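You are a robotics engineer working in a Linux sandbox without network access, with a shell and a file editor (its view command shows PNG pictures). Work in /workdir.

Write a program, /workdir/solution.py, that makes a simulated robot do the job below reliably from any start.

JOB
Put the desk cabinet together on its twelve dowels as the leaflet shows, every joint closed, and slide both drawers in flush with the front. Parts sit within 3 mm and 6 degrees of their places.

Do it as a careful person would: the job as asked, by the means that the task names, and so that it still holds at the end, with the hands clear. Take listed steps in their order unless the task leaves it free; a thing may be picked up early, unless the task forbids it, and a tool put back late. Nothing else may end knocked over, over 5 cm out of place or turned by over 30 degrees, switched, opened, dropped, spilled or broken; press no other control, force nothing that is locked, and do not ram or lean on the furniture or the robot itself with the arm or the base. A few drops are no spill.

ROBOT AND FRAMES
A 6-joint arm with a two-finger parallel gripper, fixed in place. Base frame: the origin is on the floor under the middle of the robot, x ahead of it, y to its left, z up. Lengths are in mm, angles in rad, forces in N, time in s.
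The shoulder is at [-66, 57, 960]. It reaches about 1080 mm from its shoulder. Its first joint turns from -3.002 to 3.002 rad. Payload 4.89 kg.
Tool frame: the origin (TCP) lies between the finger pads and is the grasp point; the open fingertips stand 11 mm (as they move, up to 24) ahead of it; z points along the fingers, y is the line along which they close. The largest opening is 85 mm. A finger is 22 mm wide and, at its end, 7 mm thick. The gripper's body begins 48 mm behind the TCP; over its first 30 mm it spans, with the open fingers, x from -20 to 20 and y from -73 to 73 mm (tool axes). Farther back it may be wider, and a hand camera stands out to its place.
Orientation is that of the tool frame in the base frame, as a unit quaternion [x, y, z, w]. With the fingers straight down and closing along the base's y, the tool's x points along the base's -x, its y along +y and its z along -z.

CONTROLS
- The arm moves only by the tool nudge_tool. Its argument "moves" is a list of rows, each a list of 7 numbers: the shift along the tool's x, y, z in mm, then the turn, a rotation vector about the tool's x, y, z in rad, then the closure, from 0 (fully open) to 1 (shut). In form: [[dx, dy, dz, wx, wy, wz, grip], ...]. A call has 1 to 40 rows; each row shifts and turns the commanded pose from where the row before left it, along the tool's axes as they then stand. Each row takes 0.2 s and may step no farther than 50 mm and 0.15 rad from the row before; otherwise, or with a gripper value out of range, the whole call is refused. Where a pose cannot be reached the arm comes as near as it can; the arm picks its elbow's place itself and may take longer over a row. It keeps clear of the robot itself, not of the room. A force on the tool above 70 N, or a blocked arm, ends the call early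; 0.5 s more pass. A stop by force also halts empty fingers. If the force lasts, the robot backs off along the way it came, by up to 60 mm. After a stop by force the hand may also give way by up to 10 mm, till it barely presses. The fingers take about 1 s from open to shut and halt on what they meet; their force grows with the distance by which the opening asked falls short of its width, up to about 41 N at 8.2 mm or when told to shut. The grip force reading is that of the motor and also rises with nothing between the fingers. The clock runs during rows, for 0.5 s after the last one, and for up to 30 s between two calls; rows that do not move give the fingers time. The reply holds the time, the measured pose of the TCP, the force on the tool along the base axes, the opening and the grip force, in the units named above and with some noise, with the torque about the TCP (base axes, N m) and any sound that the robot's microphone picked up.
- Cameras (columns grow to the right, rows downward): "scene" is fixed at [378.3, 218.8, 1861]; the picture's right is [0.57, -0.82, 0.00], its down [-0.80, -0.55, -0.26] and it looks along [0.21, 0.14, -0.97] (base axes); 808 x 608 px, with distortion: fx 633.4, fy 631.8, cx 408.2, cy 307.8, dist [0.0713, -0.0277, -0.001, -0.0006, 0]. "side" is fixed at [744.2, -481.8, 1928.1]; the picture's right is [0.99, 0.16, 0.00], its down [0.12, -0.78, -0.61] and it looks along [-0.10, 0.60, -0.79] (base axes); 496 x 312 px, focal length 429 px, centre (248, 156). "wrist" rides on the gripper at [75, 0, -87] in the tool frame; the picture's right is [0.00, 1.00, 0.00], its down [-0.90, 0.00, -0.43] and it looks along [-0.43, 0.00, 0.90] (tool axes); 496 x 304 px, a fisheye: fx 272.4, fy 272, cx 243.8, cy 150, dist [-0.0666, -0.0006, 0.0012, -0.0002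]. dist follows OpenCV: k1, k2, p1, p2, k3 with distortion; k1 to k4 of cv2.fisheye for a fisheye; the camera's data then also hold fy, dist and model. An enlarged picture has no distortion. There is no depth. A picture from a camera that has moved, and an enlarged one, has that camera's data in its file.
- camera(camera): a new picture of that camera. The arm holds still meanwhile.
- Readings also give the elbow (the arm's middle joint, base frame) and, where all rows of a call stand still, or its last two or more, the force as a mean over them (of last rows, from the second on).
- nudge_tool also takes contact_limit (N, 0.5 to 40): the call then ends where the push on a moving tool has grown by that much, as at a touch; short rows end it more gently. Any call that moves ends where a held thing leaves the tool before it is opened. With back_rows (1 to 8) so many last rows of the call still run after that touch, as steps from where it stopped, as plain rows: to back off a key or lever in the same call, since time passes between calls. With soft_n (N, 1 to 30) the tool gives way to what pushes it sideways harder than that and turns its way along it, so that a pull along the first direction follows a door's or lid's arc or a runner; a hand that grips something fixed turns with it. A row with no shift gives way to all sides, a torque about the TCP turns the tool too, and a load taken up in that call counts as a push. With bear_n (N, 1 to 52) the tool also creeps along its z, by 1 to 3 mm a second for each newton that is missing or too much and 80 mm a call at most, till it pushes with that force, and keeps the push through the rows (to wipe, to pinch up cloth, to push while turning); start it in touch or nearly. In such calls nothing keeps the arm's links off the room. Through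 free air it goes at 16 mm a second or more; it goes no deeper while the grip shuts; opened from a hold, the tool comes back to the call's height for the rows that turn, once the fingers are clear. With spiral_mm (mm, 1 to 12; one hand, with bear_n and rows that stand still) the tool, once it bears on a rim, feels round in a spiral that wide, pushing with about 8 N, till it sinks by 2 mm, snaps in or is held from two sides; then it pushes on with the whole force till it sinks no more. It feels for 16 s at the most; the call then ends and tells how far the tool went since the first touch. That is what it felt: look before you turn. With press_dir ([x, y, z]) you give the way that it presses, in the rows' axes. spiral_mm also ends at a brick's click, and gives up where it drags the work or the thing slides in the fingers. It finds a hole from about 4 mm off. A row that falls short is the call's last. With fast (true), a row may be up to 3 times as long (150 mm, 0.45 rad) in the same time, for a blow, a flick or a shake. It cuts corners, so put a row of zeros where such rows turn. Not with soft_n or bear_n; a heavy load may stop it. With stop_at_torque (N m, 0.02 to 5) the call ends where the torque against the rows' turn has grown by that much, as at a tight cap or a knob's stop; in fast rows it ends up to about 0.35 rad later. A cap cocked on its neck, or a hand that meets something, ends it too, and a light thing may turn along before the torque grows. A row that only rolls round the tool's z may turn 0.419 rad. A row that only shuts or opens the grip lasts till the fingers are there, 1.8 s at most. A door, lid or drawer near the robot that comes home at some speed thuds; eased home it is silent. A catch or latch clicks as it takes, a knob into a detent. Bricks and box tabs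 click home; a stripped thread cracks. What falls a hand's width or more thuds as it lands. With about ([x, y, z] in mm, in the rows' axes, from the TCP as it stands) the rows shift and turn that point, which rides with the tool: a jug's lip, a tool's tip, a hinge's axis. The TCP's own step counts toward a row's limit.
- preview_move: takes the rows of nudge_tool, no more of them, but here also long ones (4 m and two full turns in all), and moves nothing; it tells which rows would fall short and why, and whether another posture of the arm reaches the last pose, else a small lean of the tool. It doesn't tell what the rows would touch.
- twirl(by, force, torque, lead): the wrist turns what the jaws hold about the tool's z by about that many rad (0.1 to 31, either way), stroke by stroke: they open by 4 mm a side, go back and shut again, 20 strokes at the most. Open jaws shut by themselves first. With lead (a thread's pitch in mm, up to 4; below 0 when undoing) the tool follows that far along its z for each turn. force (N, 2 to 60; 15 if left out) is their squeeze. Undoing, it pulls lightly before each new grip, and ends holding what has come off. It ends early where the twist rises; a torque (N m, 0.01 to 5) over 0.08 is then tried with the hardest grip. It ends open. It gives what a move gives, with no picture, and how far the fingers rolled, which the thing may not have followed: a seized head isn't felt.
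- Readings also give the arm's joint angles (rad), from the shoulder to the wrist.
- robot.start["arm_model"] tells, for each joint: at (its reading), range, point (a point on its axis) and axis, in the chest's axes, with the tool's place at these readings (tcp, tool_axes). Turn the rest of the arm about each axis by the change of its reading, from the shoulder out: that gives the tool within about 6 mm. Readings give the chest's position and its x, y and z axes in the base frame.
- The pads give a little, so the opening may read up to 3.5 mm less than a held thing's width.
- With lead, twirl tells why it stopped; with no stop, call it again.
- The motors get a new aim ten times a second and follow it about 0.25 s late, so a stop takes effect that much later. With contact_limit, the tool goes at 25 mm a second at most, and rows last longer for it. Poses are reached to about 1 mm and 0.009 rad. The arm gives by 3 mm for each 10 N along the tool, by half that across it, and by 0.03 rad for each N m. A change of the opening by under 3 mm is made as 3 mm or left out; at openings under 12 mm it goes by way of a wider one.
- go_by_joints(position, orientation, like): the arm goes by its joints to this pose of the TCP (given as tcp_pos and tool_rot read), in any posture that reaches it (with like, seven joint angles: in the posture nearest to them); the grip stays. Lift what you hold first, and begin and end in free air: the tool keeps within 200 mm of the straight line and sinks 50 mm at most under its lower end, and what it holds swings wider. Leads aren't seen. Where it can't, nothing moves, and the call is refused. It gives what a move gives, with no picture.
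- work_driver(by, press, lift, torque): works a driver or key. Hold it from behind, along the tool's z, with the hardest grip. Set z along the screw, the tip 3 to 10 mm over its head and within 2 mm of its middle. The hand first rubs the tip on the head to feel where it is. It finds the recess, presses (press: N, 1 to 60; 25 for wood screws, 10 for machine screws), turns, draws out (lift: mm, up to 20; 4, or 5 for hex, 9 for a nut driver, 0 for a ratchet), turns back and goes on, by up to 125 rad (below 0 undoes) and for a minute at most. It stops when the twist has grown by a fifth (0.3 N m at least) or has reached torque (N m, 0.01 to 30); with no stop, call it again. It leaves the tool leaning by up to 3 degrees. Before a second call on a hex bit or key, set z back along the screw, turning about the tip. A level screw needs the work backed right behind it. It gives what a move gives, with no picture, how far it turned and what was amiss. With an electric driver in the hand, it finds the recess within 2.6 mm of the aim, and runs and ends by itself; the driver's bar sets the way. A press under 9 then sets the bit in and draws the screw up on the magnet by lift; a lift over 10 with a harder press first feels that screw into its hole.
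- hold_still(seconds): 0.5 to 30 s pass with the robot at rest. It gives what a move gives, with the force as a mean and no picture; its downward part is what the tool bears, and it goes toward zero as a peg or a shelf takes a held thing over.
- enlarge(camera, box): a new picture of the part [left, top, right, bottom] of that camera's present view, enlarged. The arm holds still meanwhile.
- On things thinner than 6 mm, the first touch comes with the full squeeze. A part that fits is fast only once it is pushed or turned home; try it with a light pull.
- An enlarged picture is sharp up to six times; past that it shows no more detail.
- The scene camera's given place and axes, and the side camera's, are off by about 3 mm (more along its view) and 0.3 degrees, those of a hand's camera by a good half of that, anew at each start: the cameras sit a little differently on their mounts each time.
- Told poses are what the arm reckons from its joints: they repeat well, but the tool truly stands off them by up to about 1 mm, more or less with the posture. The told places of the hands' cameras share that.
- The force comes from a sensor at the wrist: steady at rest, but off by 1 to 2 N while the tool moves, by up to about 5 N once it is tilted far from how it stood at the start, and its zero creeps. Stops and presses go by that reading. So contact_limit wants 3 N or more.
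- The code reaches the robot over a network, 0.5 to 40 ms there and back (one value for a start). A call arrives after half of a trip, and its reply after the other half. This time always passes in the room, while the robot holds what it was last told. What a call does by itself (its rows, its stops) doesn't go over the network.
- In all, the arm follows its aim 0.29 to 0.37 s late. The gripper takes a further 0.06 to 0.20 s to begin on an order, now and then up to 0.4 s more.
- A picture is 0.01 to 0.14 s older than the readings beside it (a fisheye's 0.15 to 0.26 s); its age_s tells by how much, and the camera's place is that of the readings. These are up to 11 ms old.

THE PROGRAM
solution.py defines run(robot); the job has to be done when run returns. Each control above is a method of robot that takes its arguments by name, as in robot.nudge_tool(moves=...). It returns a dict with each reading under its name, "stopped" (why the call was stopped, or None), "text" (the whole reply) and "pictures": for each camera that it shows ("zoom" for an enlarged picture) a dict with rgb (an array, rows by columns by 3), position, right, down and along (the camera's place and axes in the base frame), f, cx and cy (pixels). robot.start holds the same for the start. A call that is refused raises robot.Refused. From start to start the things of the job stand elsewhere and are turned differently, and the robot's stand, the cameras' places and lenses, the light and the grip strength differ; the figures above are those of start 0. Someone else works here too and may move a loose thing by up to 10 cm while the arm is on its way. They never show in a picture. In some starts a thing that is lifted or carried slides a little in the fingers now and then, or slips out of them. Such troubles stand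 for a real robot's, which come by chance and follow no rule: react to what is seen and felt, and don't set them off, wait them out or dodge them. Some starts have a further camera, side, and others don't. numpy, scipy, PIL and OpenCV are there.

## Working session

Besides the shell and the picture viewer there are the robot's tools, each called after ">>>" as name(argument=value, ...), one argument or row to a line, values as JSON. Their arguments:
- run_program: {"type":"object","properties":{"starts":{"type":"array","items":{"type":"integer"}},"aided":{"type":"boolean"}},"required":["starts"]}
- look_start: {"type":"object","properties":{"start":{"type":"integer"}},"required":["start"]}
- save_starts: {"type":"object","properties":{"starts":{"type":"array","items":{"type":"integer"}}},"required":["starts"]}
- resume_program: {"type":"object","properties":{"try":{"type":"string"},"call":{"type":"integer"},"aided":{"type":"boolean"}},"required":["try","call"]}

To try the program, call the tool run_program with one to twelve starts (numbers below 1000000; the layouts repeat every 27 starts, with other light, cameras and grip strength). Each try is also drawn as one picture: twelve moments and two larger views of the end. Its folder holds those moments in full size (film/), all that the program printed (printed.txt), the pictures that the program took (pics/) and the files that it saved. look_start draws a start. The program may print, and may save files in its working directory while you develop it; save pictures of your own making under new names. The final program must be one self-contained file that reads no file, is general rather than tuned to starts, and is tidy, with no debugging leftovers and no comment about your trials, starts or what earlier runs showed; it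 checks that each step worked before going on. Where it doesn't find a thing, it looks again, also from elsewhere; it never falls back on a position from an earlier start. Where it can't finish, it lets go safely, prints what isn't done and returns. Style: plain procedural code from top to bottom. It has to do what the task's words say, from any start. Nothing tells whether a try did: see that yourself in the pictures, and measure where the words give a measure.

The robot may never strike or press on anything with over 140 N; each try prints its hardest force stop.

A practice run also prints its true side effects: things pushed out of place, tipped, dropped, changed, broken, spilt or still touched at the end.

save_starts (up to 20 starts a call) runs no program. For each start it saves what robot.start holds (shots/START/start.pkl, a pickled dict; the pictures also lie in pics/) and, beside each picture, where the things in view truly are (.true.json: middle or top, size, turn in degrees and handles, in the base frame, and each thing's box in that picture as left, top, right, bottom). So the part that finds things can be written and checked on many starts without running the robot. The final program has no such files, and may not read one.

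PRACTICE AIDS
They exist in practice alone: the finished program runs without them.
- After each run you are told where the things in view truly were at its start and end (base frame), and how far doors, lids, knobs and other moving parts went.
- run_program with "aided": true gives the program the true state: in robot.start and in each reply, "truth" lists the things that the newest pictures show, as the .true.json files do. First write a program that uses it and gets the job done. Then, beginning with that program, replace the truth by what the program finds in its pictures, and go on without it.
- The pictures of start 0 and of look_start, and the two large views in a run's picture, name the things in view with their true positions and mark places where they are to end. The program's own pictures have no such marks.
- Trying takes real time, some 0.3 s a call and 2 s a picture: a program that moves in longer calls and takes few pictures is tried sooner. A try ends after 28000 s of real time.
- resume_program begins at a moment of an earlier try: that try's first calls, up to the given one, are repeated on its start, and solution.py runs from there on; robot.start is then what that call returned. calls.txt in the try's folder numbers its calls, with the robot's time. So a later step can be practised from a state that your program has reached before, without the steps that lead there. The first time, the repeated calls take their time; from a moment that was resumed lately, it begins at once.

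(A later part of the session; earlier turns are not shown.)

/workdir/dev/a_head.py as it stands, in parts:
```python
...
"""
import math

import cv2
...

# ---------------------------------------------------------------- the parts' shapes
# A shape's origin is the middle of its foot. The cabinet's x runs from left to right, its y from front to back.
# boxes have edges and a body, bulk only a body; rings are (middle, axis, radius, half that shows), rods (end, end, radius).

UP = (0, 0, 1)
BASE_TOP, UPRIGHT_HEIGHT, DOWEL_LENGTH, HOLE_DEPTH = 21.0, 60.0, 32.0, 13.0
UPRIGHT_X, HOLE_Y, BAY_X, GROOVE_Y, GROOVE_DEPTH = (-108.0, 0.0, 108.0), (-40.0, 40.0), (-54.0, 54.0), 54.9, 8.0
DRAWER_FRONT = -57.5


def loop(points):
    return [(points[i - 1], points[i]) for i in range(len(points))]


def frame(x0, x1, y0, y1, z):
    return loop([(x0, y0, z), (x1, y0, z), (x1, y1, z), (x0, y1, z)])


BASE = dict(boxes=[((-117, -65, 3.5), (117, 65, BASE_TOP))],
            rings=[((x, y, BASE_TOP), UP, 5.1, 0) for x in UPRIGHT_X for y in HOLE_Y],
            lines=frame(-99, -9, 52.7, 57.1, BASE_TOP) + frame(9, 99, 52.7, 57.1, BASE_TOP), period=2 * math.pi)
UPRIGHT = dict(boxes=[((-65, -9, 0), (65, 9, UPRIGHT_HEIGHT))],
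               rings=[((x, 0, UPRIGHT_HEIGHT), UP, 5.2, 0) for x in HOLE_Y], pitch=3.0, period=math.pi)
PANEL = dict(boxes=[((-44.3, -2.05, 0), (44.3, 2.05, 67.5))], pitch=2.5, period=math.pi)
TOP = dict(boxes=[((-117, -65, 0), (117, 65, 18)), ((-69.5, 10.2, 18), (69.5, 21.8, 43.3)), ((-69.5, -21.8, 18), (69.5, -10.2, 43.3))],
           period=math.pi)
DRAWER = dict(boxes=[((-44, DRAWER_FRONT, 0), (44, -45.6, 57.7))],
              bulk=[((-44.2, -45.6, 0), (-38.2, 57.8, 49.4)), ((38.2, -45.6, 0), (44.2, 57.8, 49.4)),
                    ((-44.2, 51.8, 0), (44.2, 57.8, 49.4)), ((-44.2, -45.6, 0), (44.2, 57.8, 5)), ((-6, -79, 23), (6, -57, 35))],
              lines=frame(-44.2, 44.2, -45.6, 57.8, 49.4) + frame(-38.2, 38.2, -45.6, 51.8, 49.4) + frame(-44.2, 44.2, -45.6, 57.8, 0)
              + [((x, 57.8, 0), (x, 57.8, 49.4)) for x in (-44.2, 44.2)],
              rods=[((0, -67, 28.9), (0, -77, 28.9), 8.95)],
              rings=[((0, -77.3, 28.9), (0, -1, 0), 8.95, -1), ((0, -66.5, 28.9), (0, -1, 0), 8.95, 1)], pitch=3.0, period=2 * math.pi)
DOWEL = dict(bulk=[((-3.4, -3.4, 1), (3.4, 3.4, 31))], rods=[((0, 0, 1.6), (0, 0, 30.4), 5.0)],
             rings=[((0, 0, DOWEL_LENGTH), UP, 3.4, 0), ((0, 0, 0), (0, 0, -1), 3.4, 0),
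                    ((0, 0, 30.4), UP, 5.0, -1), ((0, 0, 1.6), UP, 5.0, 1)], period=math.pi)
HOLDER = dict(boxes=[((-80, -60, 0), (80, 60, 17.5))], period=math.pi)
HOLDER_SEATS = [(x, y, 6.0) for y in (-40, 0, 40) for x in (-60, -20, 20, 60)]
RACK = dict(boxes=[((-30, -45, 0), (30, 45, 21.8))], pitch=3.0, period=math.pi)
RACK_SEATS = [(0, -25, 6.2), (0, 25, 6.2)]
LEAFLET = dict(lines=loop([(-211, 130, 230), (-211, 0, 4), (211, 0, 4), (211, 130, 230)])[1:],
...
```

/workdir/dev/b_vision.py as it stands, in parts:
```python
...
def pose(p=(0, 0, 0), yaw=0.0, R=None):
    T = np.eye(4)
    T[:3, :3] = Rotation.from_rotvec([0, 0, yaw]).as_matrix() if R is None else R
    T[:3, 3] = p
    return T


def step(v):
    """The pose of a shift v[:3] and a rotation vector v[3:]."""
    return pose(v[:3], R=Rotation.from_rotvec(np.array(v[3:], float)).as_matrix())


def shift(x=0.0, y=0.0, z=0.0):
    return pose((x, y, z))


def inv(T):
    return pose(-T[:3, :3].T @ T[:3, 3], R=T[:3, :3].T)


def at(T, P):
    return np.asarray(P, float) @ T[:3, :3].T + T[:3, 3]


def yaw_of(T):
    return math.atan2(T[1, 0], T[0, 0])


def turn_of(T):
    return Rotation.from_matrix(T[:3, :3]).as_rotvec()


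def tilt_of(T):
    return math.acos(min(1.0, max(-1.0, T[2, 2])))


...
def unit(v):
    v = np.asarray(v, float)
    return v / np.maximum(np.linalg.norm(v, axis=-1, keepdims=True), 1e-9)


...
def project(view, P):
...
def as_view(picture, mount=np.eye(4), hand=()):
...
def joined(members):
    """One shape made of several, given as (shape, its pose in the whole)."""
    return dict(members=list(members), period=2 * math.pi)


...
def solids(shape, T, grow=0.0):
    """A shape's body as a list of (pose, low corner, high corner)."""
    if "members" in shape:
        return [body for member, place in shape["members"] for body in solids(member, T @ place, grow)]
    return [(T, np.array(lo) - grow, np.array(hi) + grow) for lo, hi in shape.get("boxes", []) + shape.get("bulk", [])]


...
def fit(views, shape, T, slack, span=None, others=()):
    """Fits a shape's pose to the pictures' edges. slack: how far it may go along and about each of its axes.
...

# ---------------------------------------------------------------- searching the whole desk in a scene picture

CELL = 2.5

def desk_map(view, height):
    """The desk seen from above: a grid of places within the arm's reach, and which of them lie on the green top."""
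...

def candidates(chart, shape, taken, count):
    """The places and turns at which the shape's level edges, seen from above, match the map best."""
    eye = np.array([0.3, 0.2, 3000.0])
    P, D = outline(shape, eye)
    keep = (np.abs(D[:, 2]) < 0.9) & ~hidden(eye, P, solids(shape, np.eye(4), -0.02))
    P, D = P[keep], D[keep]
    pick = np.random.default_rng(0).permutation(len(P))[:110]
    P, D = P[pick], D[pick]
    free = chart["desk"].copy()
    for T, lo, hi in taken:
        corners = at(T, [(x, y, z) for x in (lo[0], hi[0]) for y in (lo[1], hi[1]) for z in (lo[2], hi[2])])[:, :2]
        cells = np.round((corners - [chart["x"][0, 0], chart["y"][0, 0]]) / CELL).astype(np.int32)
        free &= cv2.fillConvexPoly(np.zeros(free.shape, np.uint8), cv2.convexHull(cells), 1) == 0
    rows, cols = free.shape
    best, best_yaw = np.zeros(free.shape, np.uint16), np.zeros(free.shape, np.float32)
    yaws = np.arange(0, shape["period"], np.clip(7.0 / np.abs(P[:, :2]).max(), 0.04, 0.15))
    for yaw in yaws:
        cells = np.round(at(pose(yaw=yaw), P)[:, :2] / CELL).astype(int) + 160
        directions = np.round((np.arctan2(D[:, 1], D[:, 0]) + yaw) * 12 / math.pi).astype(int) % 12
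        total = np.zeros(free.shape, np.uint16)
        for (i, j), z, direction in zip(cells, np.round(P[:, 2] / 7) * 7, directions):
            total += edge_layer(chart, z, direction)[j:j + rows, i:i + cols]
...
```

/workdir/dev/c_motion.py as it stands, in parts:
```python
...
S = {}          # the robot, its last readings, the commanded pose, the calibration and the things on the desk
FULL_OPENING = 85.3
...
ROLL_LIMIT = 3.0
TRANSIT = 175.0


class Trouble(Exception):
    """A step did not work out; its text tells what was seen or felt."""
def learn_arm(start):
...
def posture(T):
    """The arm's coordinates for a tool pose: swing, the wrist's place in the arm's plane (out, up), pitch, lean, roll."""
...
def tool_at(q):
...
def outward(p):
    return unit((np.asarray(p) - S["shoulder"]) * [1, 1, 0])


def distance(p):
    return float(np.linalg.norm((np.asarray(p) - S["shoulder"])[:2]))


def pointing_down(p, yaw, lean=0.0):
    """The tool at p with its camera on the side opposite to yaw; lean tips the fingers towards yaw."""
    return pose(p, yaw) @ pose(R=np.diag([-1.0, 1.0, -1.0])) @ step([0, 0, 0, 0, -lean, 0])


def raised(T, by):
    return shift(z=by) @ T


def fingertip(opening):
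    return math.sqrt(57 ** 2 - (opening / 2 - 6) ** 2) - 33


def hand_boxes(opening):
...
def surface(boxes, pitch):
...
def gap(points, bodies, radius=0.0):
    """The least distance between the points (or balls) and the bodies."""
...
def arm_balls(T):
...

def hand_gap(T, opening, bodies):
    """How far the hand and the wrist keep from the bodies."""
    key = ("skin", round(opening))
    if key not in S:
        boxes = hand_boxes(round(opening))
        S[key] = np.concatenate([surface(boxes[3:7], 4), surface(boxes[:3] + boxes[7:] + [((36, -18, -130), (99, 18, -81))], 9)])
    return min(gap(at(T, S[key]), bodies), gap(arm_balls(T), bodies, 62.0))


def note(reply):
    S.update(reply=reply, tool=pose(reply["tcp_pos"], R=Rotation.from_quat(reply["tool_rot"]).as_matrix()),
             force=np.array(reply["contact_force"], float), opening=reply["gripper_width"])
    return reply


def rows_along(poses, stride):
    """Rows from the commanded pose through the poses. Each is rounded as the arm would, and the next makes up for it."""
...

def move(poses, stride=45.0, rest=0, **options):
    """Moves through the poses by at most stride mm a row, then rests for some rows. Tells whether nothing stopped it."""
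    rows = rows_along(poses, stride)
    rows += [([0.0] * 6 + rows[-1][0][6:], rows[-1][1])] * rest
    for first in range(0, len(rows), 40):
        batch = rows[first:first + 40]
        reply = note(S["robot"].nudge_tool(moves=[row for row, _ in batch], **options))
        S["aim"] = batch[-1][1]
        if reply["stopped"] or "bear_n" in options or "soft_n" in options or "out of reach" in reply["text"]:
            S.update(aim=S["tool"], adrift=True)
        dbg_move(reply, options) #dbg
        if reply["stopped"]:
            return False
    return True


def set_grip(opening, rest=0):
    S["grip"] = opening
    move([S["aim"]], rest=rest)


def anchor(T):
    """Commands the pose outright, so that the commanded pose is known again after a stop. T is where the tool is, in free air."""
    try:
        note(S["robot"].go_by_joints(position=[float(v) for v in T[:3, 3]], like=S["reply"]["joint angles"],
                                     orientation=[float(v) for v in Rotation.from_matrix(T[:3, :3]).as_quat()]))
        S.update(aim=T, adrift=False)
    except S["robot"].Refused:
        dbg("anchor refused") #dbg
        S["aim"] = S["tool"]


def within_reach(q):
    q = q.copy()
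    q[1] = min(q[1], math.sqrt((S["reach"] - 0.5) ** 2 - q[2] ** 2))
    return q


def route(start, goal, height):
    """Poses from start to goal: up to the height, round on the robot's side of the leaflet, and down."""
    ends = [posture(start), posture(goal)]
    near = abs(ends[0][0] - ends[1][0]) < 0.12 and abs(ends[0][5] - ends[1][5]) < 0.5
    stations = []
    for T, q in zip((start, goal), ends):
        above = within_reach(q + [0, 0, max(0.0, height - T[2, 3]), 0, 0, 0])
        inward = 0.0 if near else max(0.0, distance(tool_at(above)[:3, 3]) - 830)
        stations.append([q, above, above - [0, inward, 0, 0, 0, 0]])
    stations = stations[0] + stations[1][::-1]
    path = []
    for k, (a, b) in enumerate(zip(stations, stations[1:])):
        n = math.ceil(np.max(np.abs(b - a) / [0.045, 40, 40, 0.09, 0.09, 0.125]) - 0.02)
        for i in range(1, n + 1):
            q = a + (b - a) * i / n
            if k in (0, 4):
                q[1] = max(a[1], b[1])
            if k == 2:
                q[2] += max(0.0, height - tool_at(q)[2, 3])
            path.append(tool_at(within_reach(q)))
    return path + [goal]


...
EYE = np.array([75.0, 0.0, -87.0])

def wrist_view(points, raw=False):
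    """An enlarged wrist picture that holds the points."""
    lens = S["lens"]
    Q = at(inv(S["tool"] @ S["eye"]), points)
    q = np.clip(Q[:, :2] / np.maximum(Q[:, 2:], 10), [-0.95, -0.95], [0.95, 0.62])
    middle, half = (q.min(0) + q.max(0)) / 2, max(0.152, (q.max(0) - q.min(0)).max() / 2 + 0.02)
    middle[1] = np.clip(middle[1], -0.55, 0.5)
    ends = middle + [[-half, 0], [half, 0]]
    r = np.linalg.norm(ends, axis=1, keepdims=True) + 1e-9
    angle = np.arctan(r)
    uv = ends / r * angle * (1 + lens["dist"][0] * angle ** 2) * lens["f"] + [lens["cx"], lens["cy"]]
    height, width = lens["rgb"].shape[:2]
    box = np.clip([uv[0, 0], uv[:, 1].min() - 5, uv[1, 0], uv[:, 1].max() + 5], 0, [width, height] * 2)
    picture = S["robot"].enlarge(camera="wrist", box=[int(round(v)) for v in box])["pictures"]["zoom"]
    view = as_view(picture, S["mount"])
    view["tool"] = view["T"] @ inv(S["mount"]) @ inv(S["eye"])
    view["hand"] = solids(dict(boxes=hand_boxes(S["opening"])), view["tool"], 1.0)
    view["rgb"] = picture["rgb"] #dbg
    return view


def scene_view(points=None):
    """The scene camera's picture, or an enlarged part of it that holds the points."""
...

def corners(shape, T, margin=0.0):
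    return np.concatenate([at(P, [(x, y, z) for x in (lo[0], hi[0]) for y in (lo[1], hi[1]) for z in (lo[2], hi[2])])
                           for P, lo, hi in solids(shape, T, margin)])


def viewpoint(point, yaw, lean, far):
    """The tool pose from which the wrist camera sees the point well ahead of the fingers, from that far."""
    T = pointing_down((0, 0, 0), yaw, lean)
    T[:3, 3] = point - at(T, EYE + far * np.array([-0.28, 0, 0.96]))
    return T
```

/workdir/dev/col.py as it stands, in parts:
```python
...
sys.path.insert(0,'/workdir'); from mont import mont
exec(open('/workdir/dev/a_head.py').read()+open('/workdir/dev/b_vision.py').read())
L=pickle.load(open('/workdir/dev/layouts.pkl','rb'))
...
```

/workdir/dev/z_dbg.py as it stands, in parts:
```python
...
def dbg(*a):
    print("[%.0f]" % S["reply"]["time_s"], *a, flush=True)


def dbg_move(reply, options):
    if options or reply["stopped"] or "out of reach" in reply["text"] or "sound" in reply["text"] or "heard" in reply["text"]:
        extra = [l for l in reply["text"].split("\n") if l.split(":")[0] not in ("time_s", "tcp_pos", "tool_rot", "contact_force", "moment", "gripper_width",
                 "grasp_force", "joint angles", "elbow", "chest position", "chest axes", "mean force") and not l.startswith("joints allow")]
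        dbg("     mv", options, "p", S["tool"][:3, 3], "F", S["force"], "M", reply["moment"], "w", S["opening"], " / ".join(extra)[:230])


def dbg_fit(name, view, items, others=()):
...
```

View /workdir/pics/a.png

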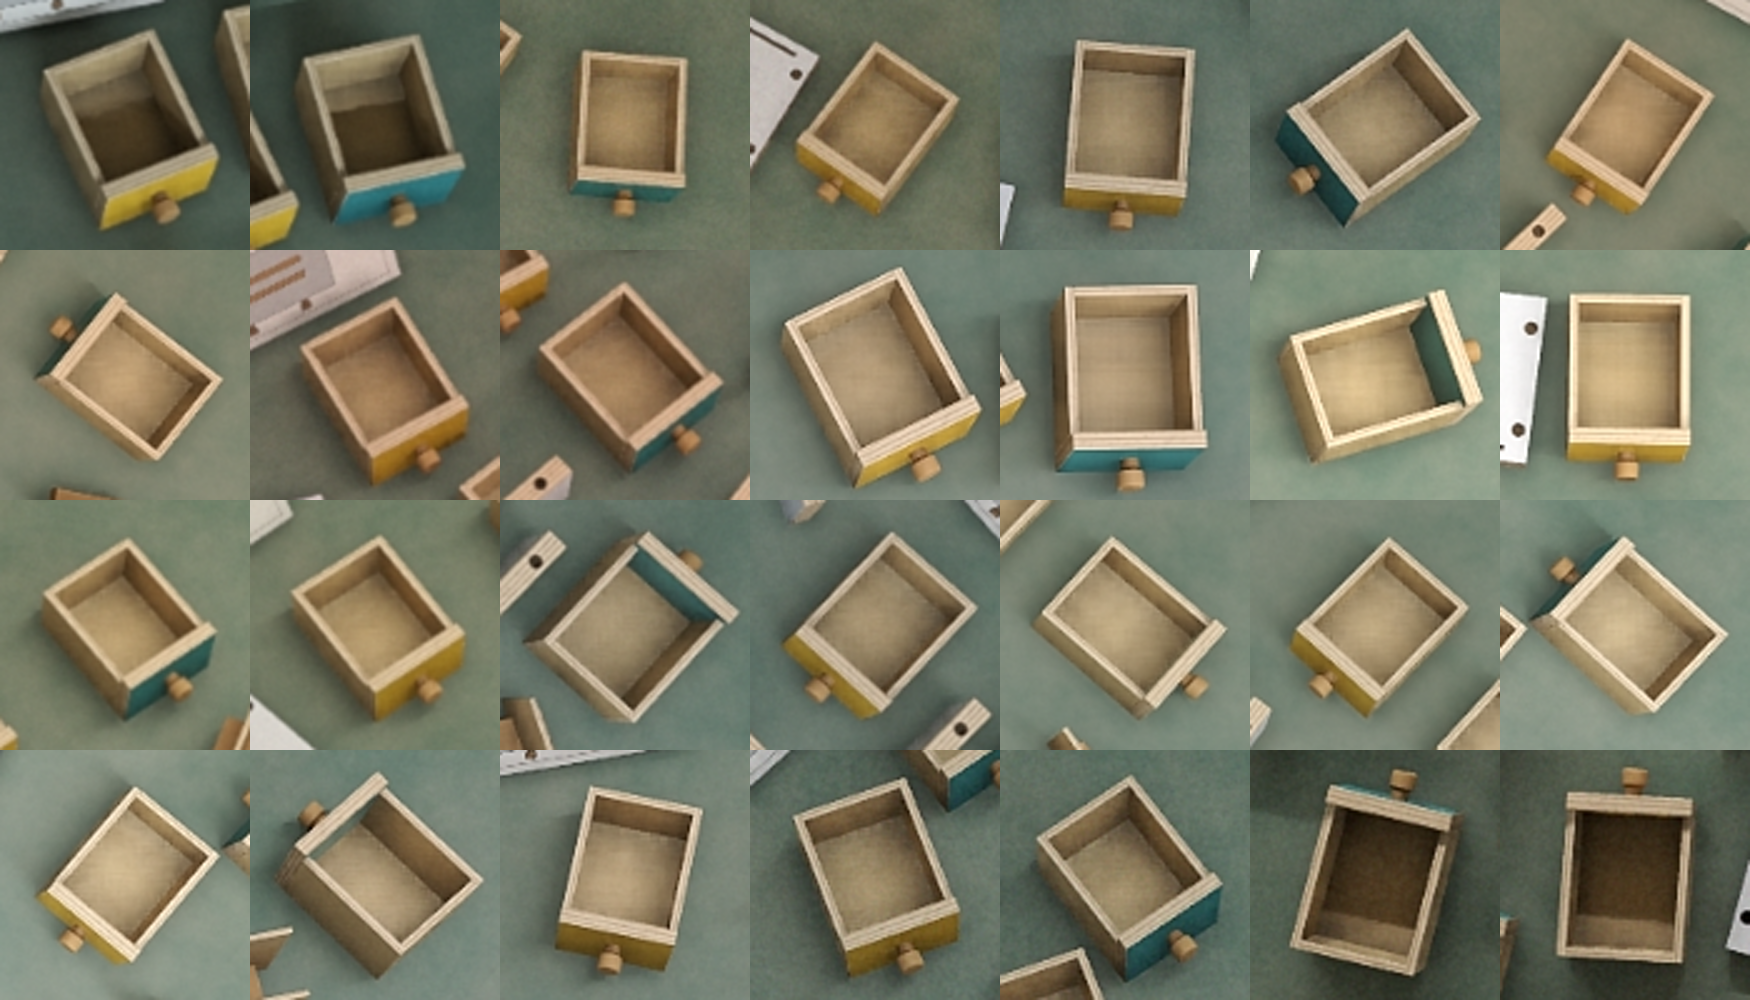

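```bash
cd /workdir; cp -r dev dev_old1; python3 - <<'EOF'
p='dev/a_head.py'; s=open(p).read()
i=s.index('# ---------------------------------------------------------------- the parts')
s=s[:i]+'''# ---------------------------------------------------------------- the parts' shapes
# A shape's origin is the middle of its foot. The cabinet's x runs from left to right, its y from front to back.
# boxes have edges and a body, bulk only a body; rings are (middle, axis, radius, half that shows), rods (end, end, radius).
# holds are (place of the fingertips, closing axis, width, cost); nudges are turns that the closing fingers can give a thing.

X, Y, UP = (1, 0, 0), (0, 1, 0), (0, 0, 1)
BASE_TOP, UPRIGHT_HEIGHT, PANEL_HEIGHT, DOWEL_LENGTH, TOP_THICKNESS = 21.0, 60.0, 67.5, 32.0, 18.0
UPRIGHT_X, HOLE_Y, BAY_X, GROOVE_Y, FRONT_Y = (-108.0, 0.0, 108.0), (-40.0, 40.0), (-54.0, 54.0), 54.9, -65.0
BASE_HOLE_DEPTH, UPRIGHT_HOLE_DEPTH, GROOVE_DEPTH = 13.0, 19.0, 8.0
DRAWER_FRONT, DRAWER_BACK, KNOB = -57.5, 57.8, (0, -71.0, 28.9)


def loop(points):
    return [(points[i - 1], points[i]) for i in range(len(points))]


def frame(x0, x1, y0, y1, z):
    return loop([(x0, y0, z), (x1, y0, z), (x1, y1, z), (x0, y1, z)])


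BASE = dict(boxes=[((-117, -65, 3.5), (117, 65, BASE_TOP))],
            rings=[((x, y, BASE_TOP), UP, 5.1, 0) for x in UPRIGHT_X for y in HOLE_Y],
            lines=frame(-99, -9, 52.7, 57.1, BASE_TOP) + frame(9, 99, 52.7, 57.1, BASE_TOP), period=2 * math.pi)
UPRIGHT = dict(boxes=[((-65, -9, 0), (65, 9, UPRIGHT_HEIGHT))],
               rings=[((x, 0, UPRIGHT_HEIGHT), UP, 5.2, 0) for x in HOLE_Y], pitch=3.0, period=math.pi,
               holds=[((x, 0, 35), Y, 18, abs(x) / 60) for x in (0, -22, 22, -44, 44)],
               nudges=[(a, 0, 0) for a in (-0.22, 0.22, -0.44, 0.44)])
PANEL = dict(boxes=[((-44.3, -2.05, 0), (44.3, 2.05, PANEL_HEIGHT))], pitch=2.5, period=math.pi,
             holds=[((x, 0, z), Y, 4.1, abs(x) / 40 + (z - 45) / 30) for x in (0, -14, 14, -28, 28) for z in (45, 53)])
TOP = dict(boxes=[((-117, -65, 0), (117, 65, TOP_THICKNESS)), ((-69.5, 10.2, 18), (69.5, 21.8, 43.3)), ((-69.5, -21.8, 18), (69.5, -10.2, 43.3))],
           period=math.pi, holds=[((x, 0, z), Y, 43.6, (x / 18) ** 2 / 2 + (z - 22) / 30) for x in (0, -10, 10, -22, 22) for z in (22, 26, 30)],
           nudges=[(0, 0, a) for a in (-0.3, 0.3, -0.6, 0.6)])
DRAWER = dict(boxes=[((-44, DRAWER_FRONT, 0), (44, -45.6, 57.7))],
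              bulk=[((-44.2, -45.6, 0), (-38.2, DRAWER_BACK, 49.4)), ((38.2, -45.6, 0), (44.2, DRAWER_BACK, 49.4)),
                    ((-44.2, 51.8, 0), (44.2, DRAWER_BACK, 49.4)), ((-44.2, -45.6, 0), (44.2, DRAWER_BACK, 5)),
                    ((-6, -79, 23), (6, -57, 35))],
              lines=frame(-44.2, 44.2, -45.6, DRAWER_BACK, 49.4) + frame(-38.2, 38.2, -45.6, 51.8, 49.4)
              + frame(-44.2, 44.2, -45.6, DRAWER_BACK, 0) + [((x, DRAWER_BACK, 0), (x, DRAWER_BACK, 49.4)) for x in (-44.2, 44.2)],
              rods=[((0, -67, 28.9), (0, -77, 28.9), 8.95)],
              rings=[((0, -77.3, 28.9), (0, -1, 0), 8.95, -1), ((0, -66.5, 28.9), (0, -1, 0), 8.95, 1)], pitch=3.0, period=2 * math.pi,
              holds=[((0, -51.5, z), Y, 12, (z - 41) / 20) for z in (41, 45)] + [((0, 54.8, 30), Y, 6, 0.8)]
              + [((x, y, 29), X, 6, 0.3 + abs(y + 9) / 40) for x in (-41.2, 41.2) for y in (-9, 12, -24)])
DOWEL = dict(bulk=[((-3.4, -3.4, 1), (3.4, 3.4, 31))], rods=[((0, 0, 1.6), (0, 0, 30.4), 5.0)],
             rings=[((0, 0, DOWEL_LENGTH), UP, 3.4, 0), ((0, 0, 0), (0, 0, -1), 3.4, 0),
                    ((0, 0, 30.4), UP, 5.0, -1), ((0, 0, 1.6), UP, 5.0, 1)], period=math.pi,
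             holds=[((0, 0, z), (math.cos(k * math.pi / 8), math.sin(k * math.pi / 8), 0), 10, (z - 17) / 20) for k in range(8) for z in (17, 21)])
HOLDER = dict(boxes=[((-80, -60, 0), (80, 60, 17.5))], period=math.pi)
HOLDER_SEATS = [(x, y, 6.0) for y in (-40, 0, 40) for x in (-60, -20, 20, 60)]
RACK = dict(boxes=[((-30, -45, 0), (30, 45, 21.8))], pitch=3.0, period=math.pi,
            holds=[((0, y, 11), X, 60, 0) for y in (-39, 39)] + [((0, 0, 5), X, 60, 0)])
RACK_SEATS = [(0, -25, 6.2), (0, 25, 6.2)]
LEAFLET = dict(lines=loop([(-211, 130, 230), (-211, 0, 4), (211, 0, 4), (211, 130, 230)])[1:],
               bulk=[((-210, 1 + 13 * k, 0), (210, 250, 23 * (k + 1))) for k in range(12)], pitch=8.0, period=2 * math.pi)

EDGE_CONTRAST = 0.02
DESK_HEIGHT = 740.0    # the usual height; it only seeds the first fit, the desk itself is measured
'''
open(p,'w').write(s)

p='dev/b_vision.py'; s=open(p).read()
s=s.replace('''    free = chart["desk"].copy()
    for T, lo, hi in taken:
        corners = at(T, [(x, y, z) for x in (lo[0], hi[0]) for y in (lo[1], hi[1]) for z in (lo[2], hi[2])])[:, :2]
        cells = np.round((corners - [chart["x"][0, 0], chart["y"][0, 0]]) / CELL).astype(np.int32)
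        free &= cv2.fillConvexPoly(np.zeros(free.shape, np.uint8), cv2.convexHull(cells), 1) == 0
''','''    free = chart["desk"] & ~covered(chart, taken)
''')
s=s.replace('''def candidates(chart''','''def corners(bodies):
    return np.concatenate([at(T, [(x, y, z) for x in (lo[0], hi[0]) for y in (lo[1], hi[1]) for z in (lo[2], hi[2])]) for T, lo, hi in bodies])


def cells_of(chart, P):
    return np.round((P[..., :2] - [chart["x"][0, 0], chart["y"][0, 0]]) / CELL).astype(np.int32)


def covered(chart, bodies):
    mask = np.zeros(chart["x"].shape, np.uint8)
    for body in bodies:
        cv2.fillConvexPoly(mask, cv2.convexHull(cells_of(chart, corners([body]))), 1)
    return mask > 0


def candidates(chart''')
s=s.replace('''

# ---------------------------------------------------------------- searching the whole desk''','''

def fit_along(axes, views, shape, T, slack, span=None, others=()):
    """As fit, with slack and span told in the frame axes. Gives the pose and its score."""
    seat = inv(axes) @ T
    axes, score, _ = fit(views, joined([(shape, seat)]), axes, slack, span, others)
    return axes @ seat, score


# ---------------------------------------------------------------- searching the whole desk''')
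open(p,'w').write(s)

p='dev/c_motion.py'; s=open(p).read()
s=s.replace("TRANSIT = 175.0\n","")
a=s.index('def move(poses'); b=s.index('def set_grip')
s=s[:a]+'''def move(poses, stride=45.0, rest=0, **options):
    """Moves through the poses by at most stride mm a row, then rests for some rows. Tells whether it got there.

    Only a move with options may be stopped on the way; any other stop is trouble."""
    rows = rows_along(poses, stride)
    rows += [([0.0] * 6 + rows[-1][0][6:], rows[-1][1])] * rest
    for first in range(0, len(rows), 40):
        batch = rows[first:first + 40]
        reply = note(S["robot"].nudge_tool(moves=[row for row, _ in batch], **options))
        S["aim"] = batch[-1][1]
        dbg_move(reply, options) #dbg
        if reply["stopped"] or "bear_n" in options or "out of reach" in reply["text"]:
            S.update(aim=S["tool"], adrift=True)
        if reply["stopped"] and (not options or "left the tool" in reply["stopped"]):
            raise Trouble("the arm " + reply["stopped"])
        if reply["stopped"]:
            return False
    return True


def touch(goal, limit=4.0, stride=2.5):
    """Goes slowly and straight towards the goal until the tool meets something. Tells whether it did."""
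    start = S["aim"][:3, 3]
    if move([goal], stride, contact_limit=limit):
        return False
    way = unit(goal[:3, 3] - start)
    S["aim"] = pose(start + way * ((S["tool"][:3, 3] - start) @ way), R=goal[:3, :3])
    return True


def press(force, floor, stride=11.0):
    """Pushes straight down with up to that force until the tool is at the height floor, then eases off.

    The arm gives way under the load, outwards and by pitching; the aim leads by as much."""
    start, tare, aside = S["aim"], S["force"], np.zeros(3)
    out = outward(start[:3, 3])
    for _ in range(10):
        push, level = S["force"] - tare, S["tool"][2, 3]
        load = max(0.0, level - S["aim"][2, 3] + min(0.5 * (force - push[2]), stride))
        aside += 0.1 * push * [1, 1, 0]
        lead = Rotation.from_rotvec(0.0009 * load * np.cross(UP, out)).as_matrix()
        move([pose(np.r_[start[:2, 3], level - load] + aside - 0.13 * load * out, R=lead @ start[:3, :3])], stride / 4, rest=2)
        dbg("       press", round(S["tool"][2, 3] - floor, 2), S["force"] - tare) #dbg
        if S["tool"][2, 3] < floor or (S["force"][2] - tare[2] > force - 4 and level - S["tool"][2, 3] < 0.2):
            break
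    move([raised(start, S["tool"][2, 3] - start[2, 3])], 10)


'''+s[b:]
a=s.index('def route(')
s=s[:a]+'''def route(start, goal, height, radius):
    """Poses from start to goal: up to the height, round within the radius, and down. Gives the three legs."""
    ends = [posture(start), posture(goal)]
    near = abs(ends[0][0] - ends[1][0]) < 0.12 and abs(ends[0][5] - ends[1][5]) < 0.5
    stations = []
    for T, q in zip((start, goal), ends):
        above = within_reach(q + [0, 0, max(0.0, height - T[2, 3]), 0, 0, 0])
        inward = 0.0 if near else max(0.0, distance(tool_at(above)[:3, 3]) - radius)
        stations.append([q, above, above - [0, inward, 0, 0, 0, 0]])
    stations = stations[0] + stations[1][::-1]
    legs = []
    for k, (a, b) in enumerate(zip(stations, stations[1:])):
        n = math.ceil(np.max(np.abs(b - a) / [0.045, 40, 40, 0.09, 0.09, 0.125]) - 0.02)
        legs.append([])
        for i in range(1, n + 1):
            q = a + (b - a) * i / n
            if k in (0, 4):
                q[1] = max(a[1], b[1])
            if k == 2:
                q[2] += max(0.0, height - tool_at(q)[2, 3])
            legs[k].append(tool_at(within_reach(q)))
    return legs[0], legs[1] + legs[2] + legs[3], legs[4] + [goal]


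# ---------------------------------------------------------------- taking pictures

'''+s[s.index('def wrist_view'):]
s=s.replace("def wrist_view(points, raw=False)","def wrist_view(points)")
a=s.index('def corners(shape'); b=s.index('def viewpoint')
s=s[:a]+s[b:]
s=s.replace('''    T[:3, 3] = point - at(T, EYE + far * np.array([-0.28, 0, 0.96]))
    return T''','''    T[:3, 3] = point - at(T, S["eye"][:3, 3] + far * np.array([-0.28, 0, 0.96]))
    return tool_at(within_reach(posture(T)))''')
s=s.replace('''def pointing_down(''','''def bearing(p):
    return math.atan2(*outward(p)[1::-1])


def pointing_down(''')
s=s.replace('''def hand_gap(T, opening, bodies):
    """How far the hand and the wrist keep from the bodies."""
    key = ("skin", round(opening))
    if key not in S:
        boxes = hand_boxes(round(opening))
        S[key] = np.concatenate([surface(boxes[3:7], 4), surface(boxes[:3] + boxes[7:] + [((36, -18, -130), (99, 18, -81))], 9)])
    return min(gap(at(T, S[key]), bodies), gap(arm_balls(T), bodies, 62.0))''','''@functools.cache
def skin(opening):
    """Points on the hand and its camera."""
    boxes = hand_boxes(opening)
    return np.concatenate([surface(boxes[3:7], 4), surface(boxes[:3] + boxes[7:] + [((36, -18, -130), (99, 18, -81))], 9)])


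def hand_gap(T, opening, bodies):
    """How far the hand and the wrist keep from the bodies."""
    return min(gap(at(T, skin(round(opening))), bodies), gap(arm_balls(T), bodies, 62.0))''')
open(p,'w').write(s)
s=open('dev/a_head.py').read().replace("import math\n","import functools\nimport math\n"); open('dev/a_head.py','w').write(s)
EOF
cat > dev/d_world.py <<'EOF'


# ---------------------------------------------------------------- the things on the desk
# A thing is a dict with its name, shape and pose T. One that sits in another (its host) or in the hand has its pose there as seat.

ROUGH = [5, 5, 2, 0.002, 0.002, 0.1]       # slacks for a fit: on the desk at an unknown height,
FLAT = [5, 5, 0.4, 0.002, 0.002, 0.1]      # on the measured desk,
PLAY = [1, 1, 0.3, 0.004, 0.004, 0.02]     # and in a seat


def add_thing(name, shape, host=None, seat=None):
    S["things"].append(dict(name=name, shape=shape, T=None, host=host, seat=seat))
    return S["things"][-1]


def named(name):
    return next(thing for thing in S["things"] if thing["name"] == name)


def guests(host):
    return [thing for thing in S["things"] if thing["host"] == host["name"]]


def held():
    return next((thing for thing in S["things"] if thing["host"] == "hand"), None)


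def pose_of(thing):
    if thing["host"] == "hand":
        return S["tool"] @ thing["seat"]
    return pose_of(named(thing["host"])) @ thing["seat"] if thing["host"] else thing["T"]


def whole(host):
    """The shape of a thing together with all that sits in it."""
    seats = [guest["seat"][:3, 3] for guest in guests(host)]
    even = all(any(np.linalg.norm(p * [-1, -1, 1] - q) < 3 for q in seats) for p in seats)
    return dict(joined([(host["shape"], np.eye(4))] + [(guest["shape"], guest["seat"]) for guest in guests(host)]),
                period=host["shape"]["period"] if even else 2 * math.pi)


def bodies(but=(), grow=0.0):
    """The bodies of all things whose place is known, but for the given ones and what sits in them."""
    left_out = [thing["name"] for thing in but if thing]
    return [body for thing in S["things"] if thing["name"] not in left_out and thing["host"] not in left_out and pose_of(thing) is not None
            for body in solids(thing["shape"], pose_of(thing), grow)]


def desk_body():
    return [(shift(z=S["desk"]), np.array([330.0, -800, -50]), np.array([1500.0, 1300, 0]))]


def extent(thing, margin=0.0):
    return corners(solids(whole(thing), pose_of(thing), margin))


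def travel(goal, rest=3):
    """Goes to the goal over the top of everything on the desk, and clear of the leaflet."""
    load = held()
    leaflet = [thing for thing in S["things"] if thing["shape"] is LEAFLET and thing["T"] is not None]
    points = skin(85)[::7]
    if load:
        points = np.concatenate([points] + [at(T, surface([(lo, hi)], 25)) for T, lo, hi in solids(whole(load), load["seat"])])
    tops = [corners([body])[:, 2].max() for body in bodies([load] + leaflet)]
    hang = max(max(T[2, 3] - at(T, points)[:, 2].min() for T in (S["aim"], goal)), fingertip(0))
    height = max(tops + [S["desk"] + (75 if tops else 130)]) + hang + 18
    for extra, radius in ((0, 850), (15, 790), (40, 720)):
        up, across, down = route(S["aim"], goal, height + extra, radius)
        if all(gap(at(T, points), bodies([load])) > 12 for T in across[::2]):
            break
    if S["adrift"]:
        move(up + across + [(up + across + [S["aim"]])[-1]] * 2)
        anchor(S["aim"])
        up = across = []
    move(up + across + down, rest=rest)


def park():
    """Swings the arm out of the scene camera's sight of the desk."""
    eye = S["overview"]["T"][:3, 3]
    spots = np.array([[x, y, S["desk"]] for x in range(350, 1200, 60) for y in range(-250, 950, 60) if x + 0.9 * y > 680], float)
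    rays = unit(spots - eye)
    now = posture(S["aim"])
    options = []
    for swing in (-1.3, -1.0, 1.3, 1.6):
        T = tool_at(np.array([swing, 400, 290, 0, 0, now[5] if held() else 0]))
        clearance = np.linalg.norm(np.cross((arm_balls(T) - eye)[:, None], rays[None]), axis=2).min()
        options.append((min(clearance, 130) - 10 * abs(swing - now[0]), T))
    travel(max(options, key=lambda option: option[0])[1])


# ---------------------------------------------------------------- finding things

def search_desk(thing, chart, rest):
    """The best pose and its score for a thing that rests on the desk in this way, anywhere between the other things."""
    shape = dict(joined([(whole(thing), rest)]), period=whole(thing)["period"] if tilt_of(rest) < 0.1 else 2 * math.pi)
    others = bodies([thing, held()])
    found = [candidate for candidate, _ in candidates(chart, shape, bodies([thing, held()], 6), 2)]
    fits = [fit([chart["view"]], shape, T, ROUGH, (6, 6, 0, 0, 0, 0.08), others) for T in found]
    T, score, _ = max(fits, key=lambda f: f[1])
    if shape["period"] > math.pi:
        view = scene_view(corners(solids(shape, T, 15)))
        fits = [fit([view], shape, T @ pose(yaw=yaw), ROUGH, (6, 6, 0, 0, 0, 0.05), others) for yaw in (0, math.pi)]
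        T = max(fits, key=lambda f: f[1])[0]
    return pose(np.r_[T[:2, 3], S["desk"]], yaw_of(T)) @ rest, score


def survey():
    """Checks in a scene picture where the things that stand on the desk are, and searches for those that are not there."""
    park()
    S["overview"] = view = scene_view()
    S["chart"] = chart = desk_map(view, S["desk"])
    standing = [thing for thing in S["things"] if not thing["host"]]
    for thing in standing:
        if thing["T"] is not None:
            T, score = fit_along(pose(thing["T"][:3, 3]), [view], whole(thing), thing["T"], ROUGH, (4, 4, 0, 0, 0, 0.03), bodies([thing]))
            dbg("  check", thing["name"], T[:3, 3] - thing["T"][:3, 3], round(score, 2)) #dbg
            if score < 0.6:
                thing["T"] = None
    for thing in standing:
        if thing["T"] is None:
            T, score = search_desk(thing, chart, np.eye(4))
            dbg("  found", thing["name"], T[:3, 3], round(math.degrees(yaw_of(T))), round(score, 2)) #dbg
            thing["T"] = T if score > 0.55 else None


def list_things():
    for name, shape in [("leaflet", LEAFLET), ("top", TOP), ("base", BASE), ("drawer 1", DRAWER), ("drawer 2", DRAWER), ("dowel block", HOLDER),
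                        ("rack", RACK), ("upright 1", UPRIGHT), ("upright 2", UPRIGHT), ("upright 3", UPRIGHT)]:
        add_thing(name, shape)
    for k, p in enumerate(HOLDER_SEATS):
        add_thing("dowel %d" % (k + 1), DOWEL, "dowel block", pose(p))
    for k, p in enumerate(RACK_SEATS):
        add_thing("back panel %d" % (k + 1), PANEL, "rack", pose(p))


def calibrate():
    """Looks at the base from several sides and solves for the wrist camera's true mount and the desk's height."""
    base = named("base")
    rough = T = known(base)
    sights = []
    for yaw, lean, far in [(0, 0.5, 270), (1.3, 0.3, 300), (2.4, 0, 270), (0.6, 0, 300), (-1.3, 0.3, 300), (-2.6, 0, 270)]:
        travel(viewpoint(at(T, (0, 0, BASE_TOP)), bearing(T[:3, 3]) + yaw, lean, far))
        view = wrist_view(corners(solids(BASE, T, 14)))
        seen, score, matches = fit([view], BASE, T, [5, 5, 5, 0.02, 0.02, 0.1], (14, 14, 6, 0, 0, 0.03), bodies([base]))
        dbg("cal", seen[:3, 3], turn_of(seen) * 1000, round(score, 2)) #dbg
        if score < 0.65 or np.linalg.norm(seen[:2, 3] - T[:2, 3]) > (5 if sights else 18):
            raise Trouble("the base is not where it was seen")
        sights += matches
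        T = pose(seen[:3, 3], yaw_of(seen))

    def misfit(x):
        place = T @ step([x[0], x[1], x[2], 0, 0, x[3]])
        errors = [x[4:] / np.repeat([0.7, 0.0012], 3)]
        for m in sights:
            view = dict(m["view"], T=m["view"]["T"] @ step(x[4:]))
            errors.append(np.sqrt(m["vote"]) * ((project(view, at(place, m["P"])) - m["uv"]) * m["normal"]).sum(1))
        return np.concatenate(errors)

    x = optimize.least_squares(misfit, np.zeros(10), x_scale="jac").x
    base["T"] = T @ step([x[0], x[1], x[2], 0, 0, x[3]])
    S.update(mount=step(x[4:]), desk=base["T"][2, 3], scene_error=pose(base["T"][:3, 3] - rough[:3, 3]))
    for thing in S["things"]:
        if thing["T"] is not None and thing is not base:
            thing["T"] = S["scene_error"] @ thing["T"]
    dbg("calibrated", base["T"][:3, 3], math.degrees(yaw_of(base["T"])), x[4:7], x[7:] * 1000, "rms", np.sqrt(np.mean(misfit(x) ** 2))) #dbg


def known(thing):
    if (named(thing["host"]) if thing["host"] not in (None, "hand") else thing)["T"] is None and thing["host"] != "hand":
        raise Trouble("the %s was not found" % thing["name"])
    return pose_of(thing)


def look(thing):
    """Corrects, by a wrist picture from here, the pose of a thing that stands on the desk. Gives the picture."""
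    view = wrist_view(extent(thing, 14))
    others = bodies([thing, held()]) + (solids(whole(held()), pose_of(held()), 2) if held() else [])
    for span in ((4, 4, 0, 0, 0, 0.03), (24, 24, 0, 0, 0, 0.2)):
        T, score = fit_along(pose(np.r_[thing["T"][:2, 3], S["desk"]]), [view], whole(thing), thing["T"], FLAT, span, others)
        dbg("  look", thing["name"], T[:3, 3] - thing["T"][:3, 3], round(1000 * yaw_of(T @ inv(thing["T"]))), round(score, 2)) #dbg
        if score > 0.62:
            break
    dbg_fit(thing["name"], view, [(whole(thing), T)], others) #dbg
    if score <= 0.62:
        raise Trouble("the %s is not where it was seen" % thing["name"])
    change = T @ inv(thing["T"])
    thing["T"] = pose(np.r_[T[:2, 3], thing["T"][2, 3]], yaw_of(change)) @ pose(R=thing["T"][:3, :3])
    return view


def look_in_seat(thing, view, slack=PLAY, span=(2, 2, 0, 0, 0, 0.03)):
    """Corrects the pose of a thing in its host by a picture. Tells whether the picture shows it there."""
    others = bodies([thing, held()]) + (solids(whole(held()), pose_of(held()), 2) if held() else [])
    T, score, _ = fit([view], thing["shape"], pose_of(thing), slack, span, others)
    dbg("  seat", thing["name"], (inv(pose_of(thing)) @ T)[:3, 3], 1000 * turn_of(inv(pose_of(thing)) @ T), round(score, 2)) #dbg
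    if score > 0.5:
        change = inv(named(thing["host"])["T"]) @ T @ inv(thing["seat"])
        for part in [thing] + [other for other in S["things"] if other.get("stands on") == thing["name"]]:
            part["seat"] = change @ part["seat"]
    return score > 0.5


def look_in_hand():
    """Corrects how the held thing sits in the fingers; it may have slid along the pads or turned between them."""
    thing = held()
    view = wrist_view(extent(thing, 8))
    pads = view["tool"] @ shift(z=12)
    T = view["tool"] @ thing["seat"]
    sag = 0.02 if thing["shape"] is DRAWER else 0.004
    fits = [fit_along(pads, [view], whole(thing), T, [0.4, 0.3, 0.4, sag, 0.01, 0.004])]
    if fits[0][1] < 0.85:
        fits.append(fit_along(pads, [view], whole(thing), T, [2, 0.3, 2, sag, 0.05, 0.004], (6, 0, 9, 0, 0.25, 0)))
    seen, score = fits[-1] if fits[-1][1] > fits[0][1] + 0.08 else fits[0]
    dbg("  in hand", thing["name"], (inv(pads) @ seen @ inv(T) @ pads)[:3, 3], 1000 * turn_of(inv(pads) @ seen @ inv(T) @ pads), [round(f[1], 2) for f in fits]) #dbg
    dbg_fit("held " + thing["name"], view, [(whole(thing), seen)]) #dbg
    if score > 0.45:
        thing["seat"] = inv(view["tool"]) @ seen


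def begin(robot):
    S.clear()
    S.update(robot=robot, things=[], desk=DESK_HEIGHT, mount=np.eye(4), scene_error=np.eye(4), grip=FULL_OPENING, adrift=True)
    note(robot.start)
    learn_arm(robot.start)
    pictures = robot.start["pictures"]
    S.update(aim=S["tool"], lens=pictures["wrist"], eye=inv(S["tool"]) @ as_view(pictures["wrist"])["T"], overview=as_view(pictures["scene"]))
    list_things()
EOF
```

```text
(no output)
```

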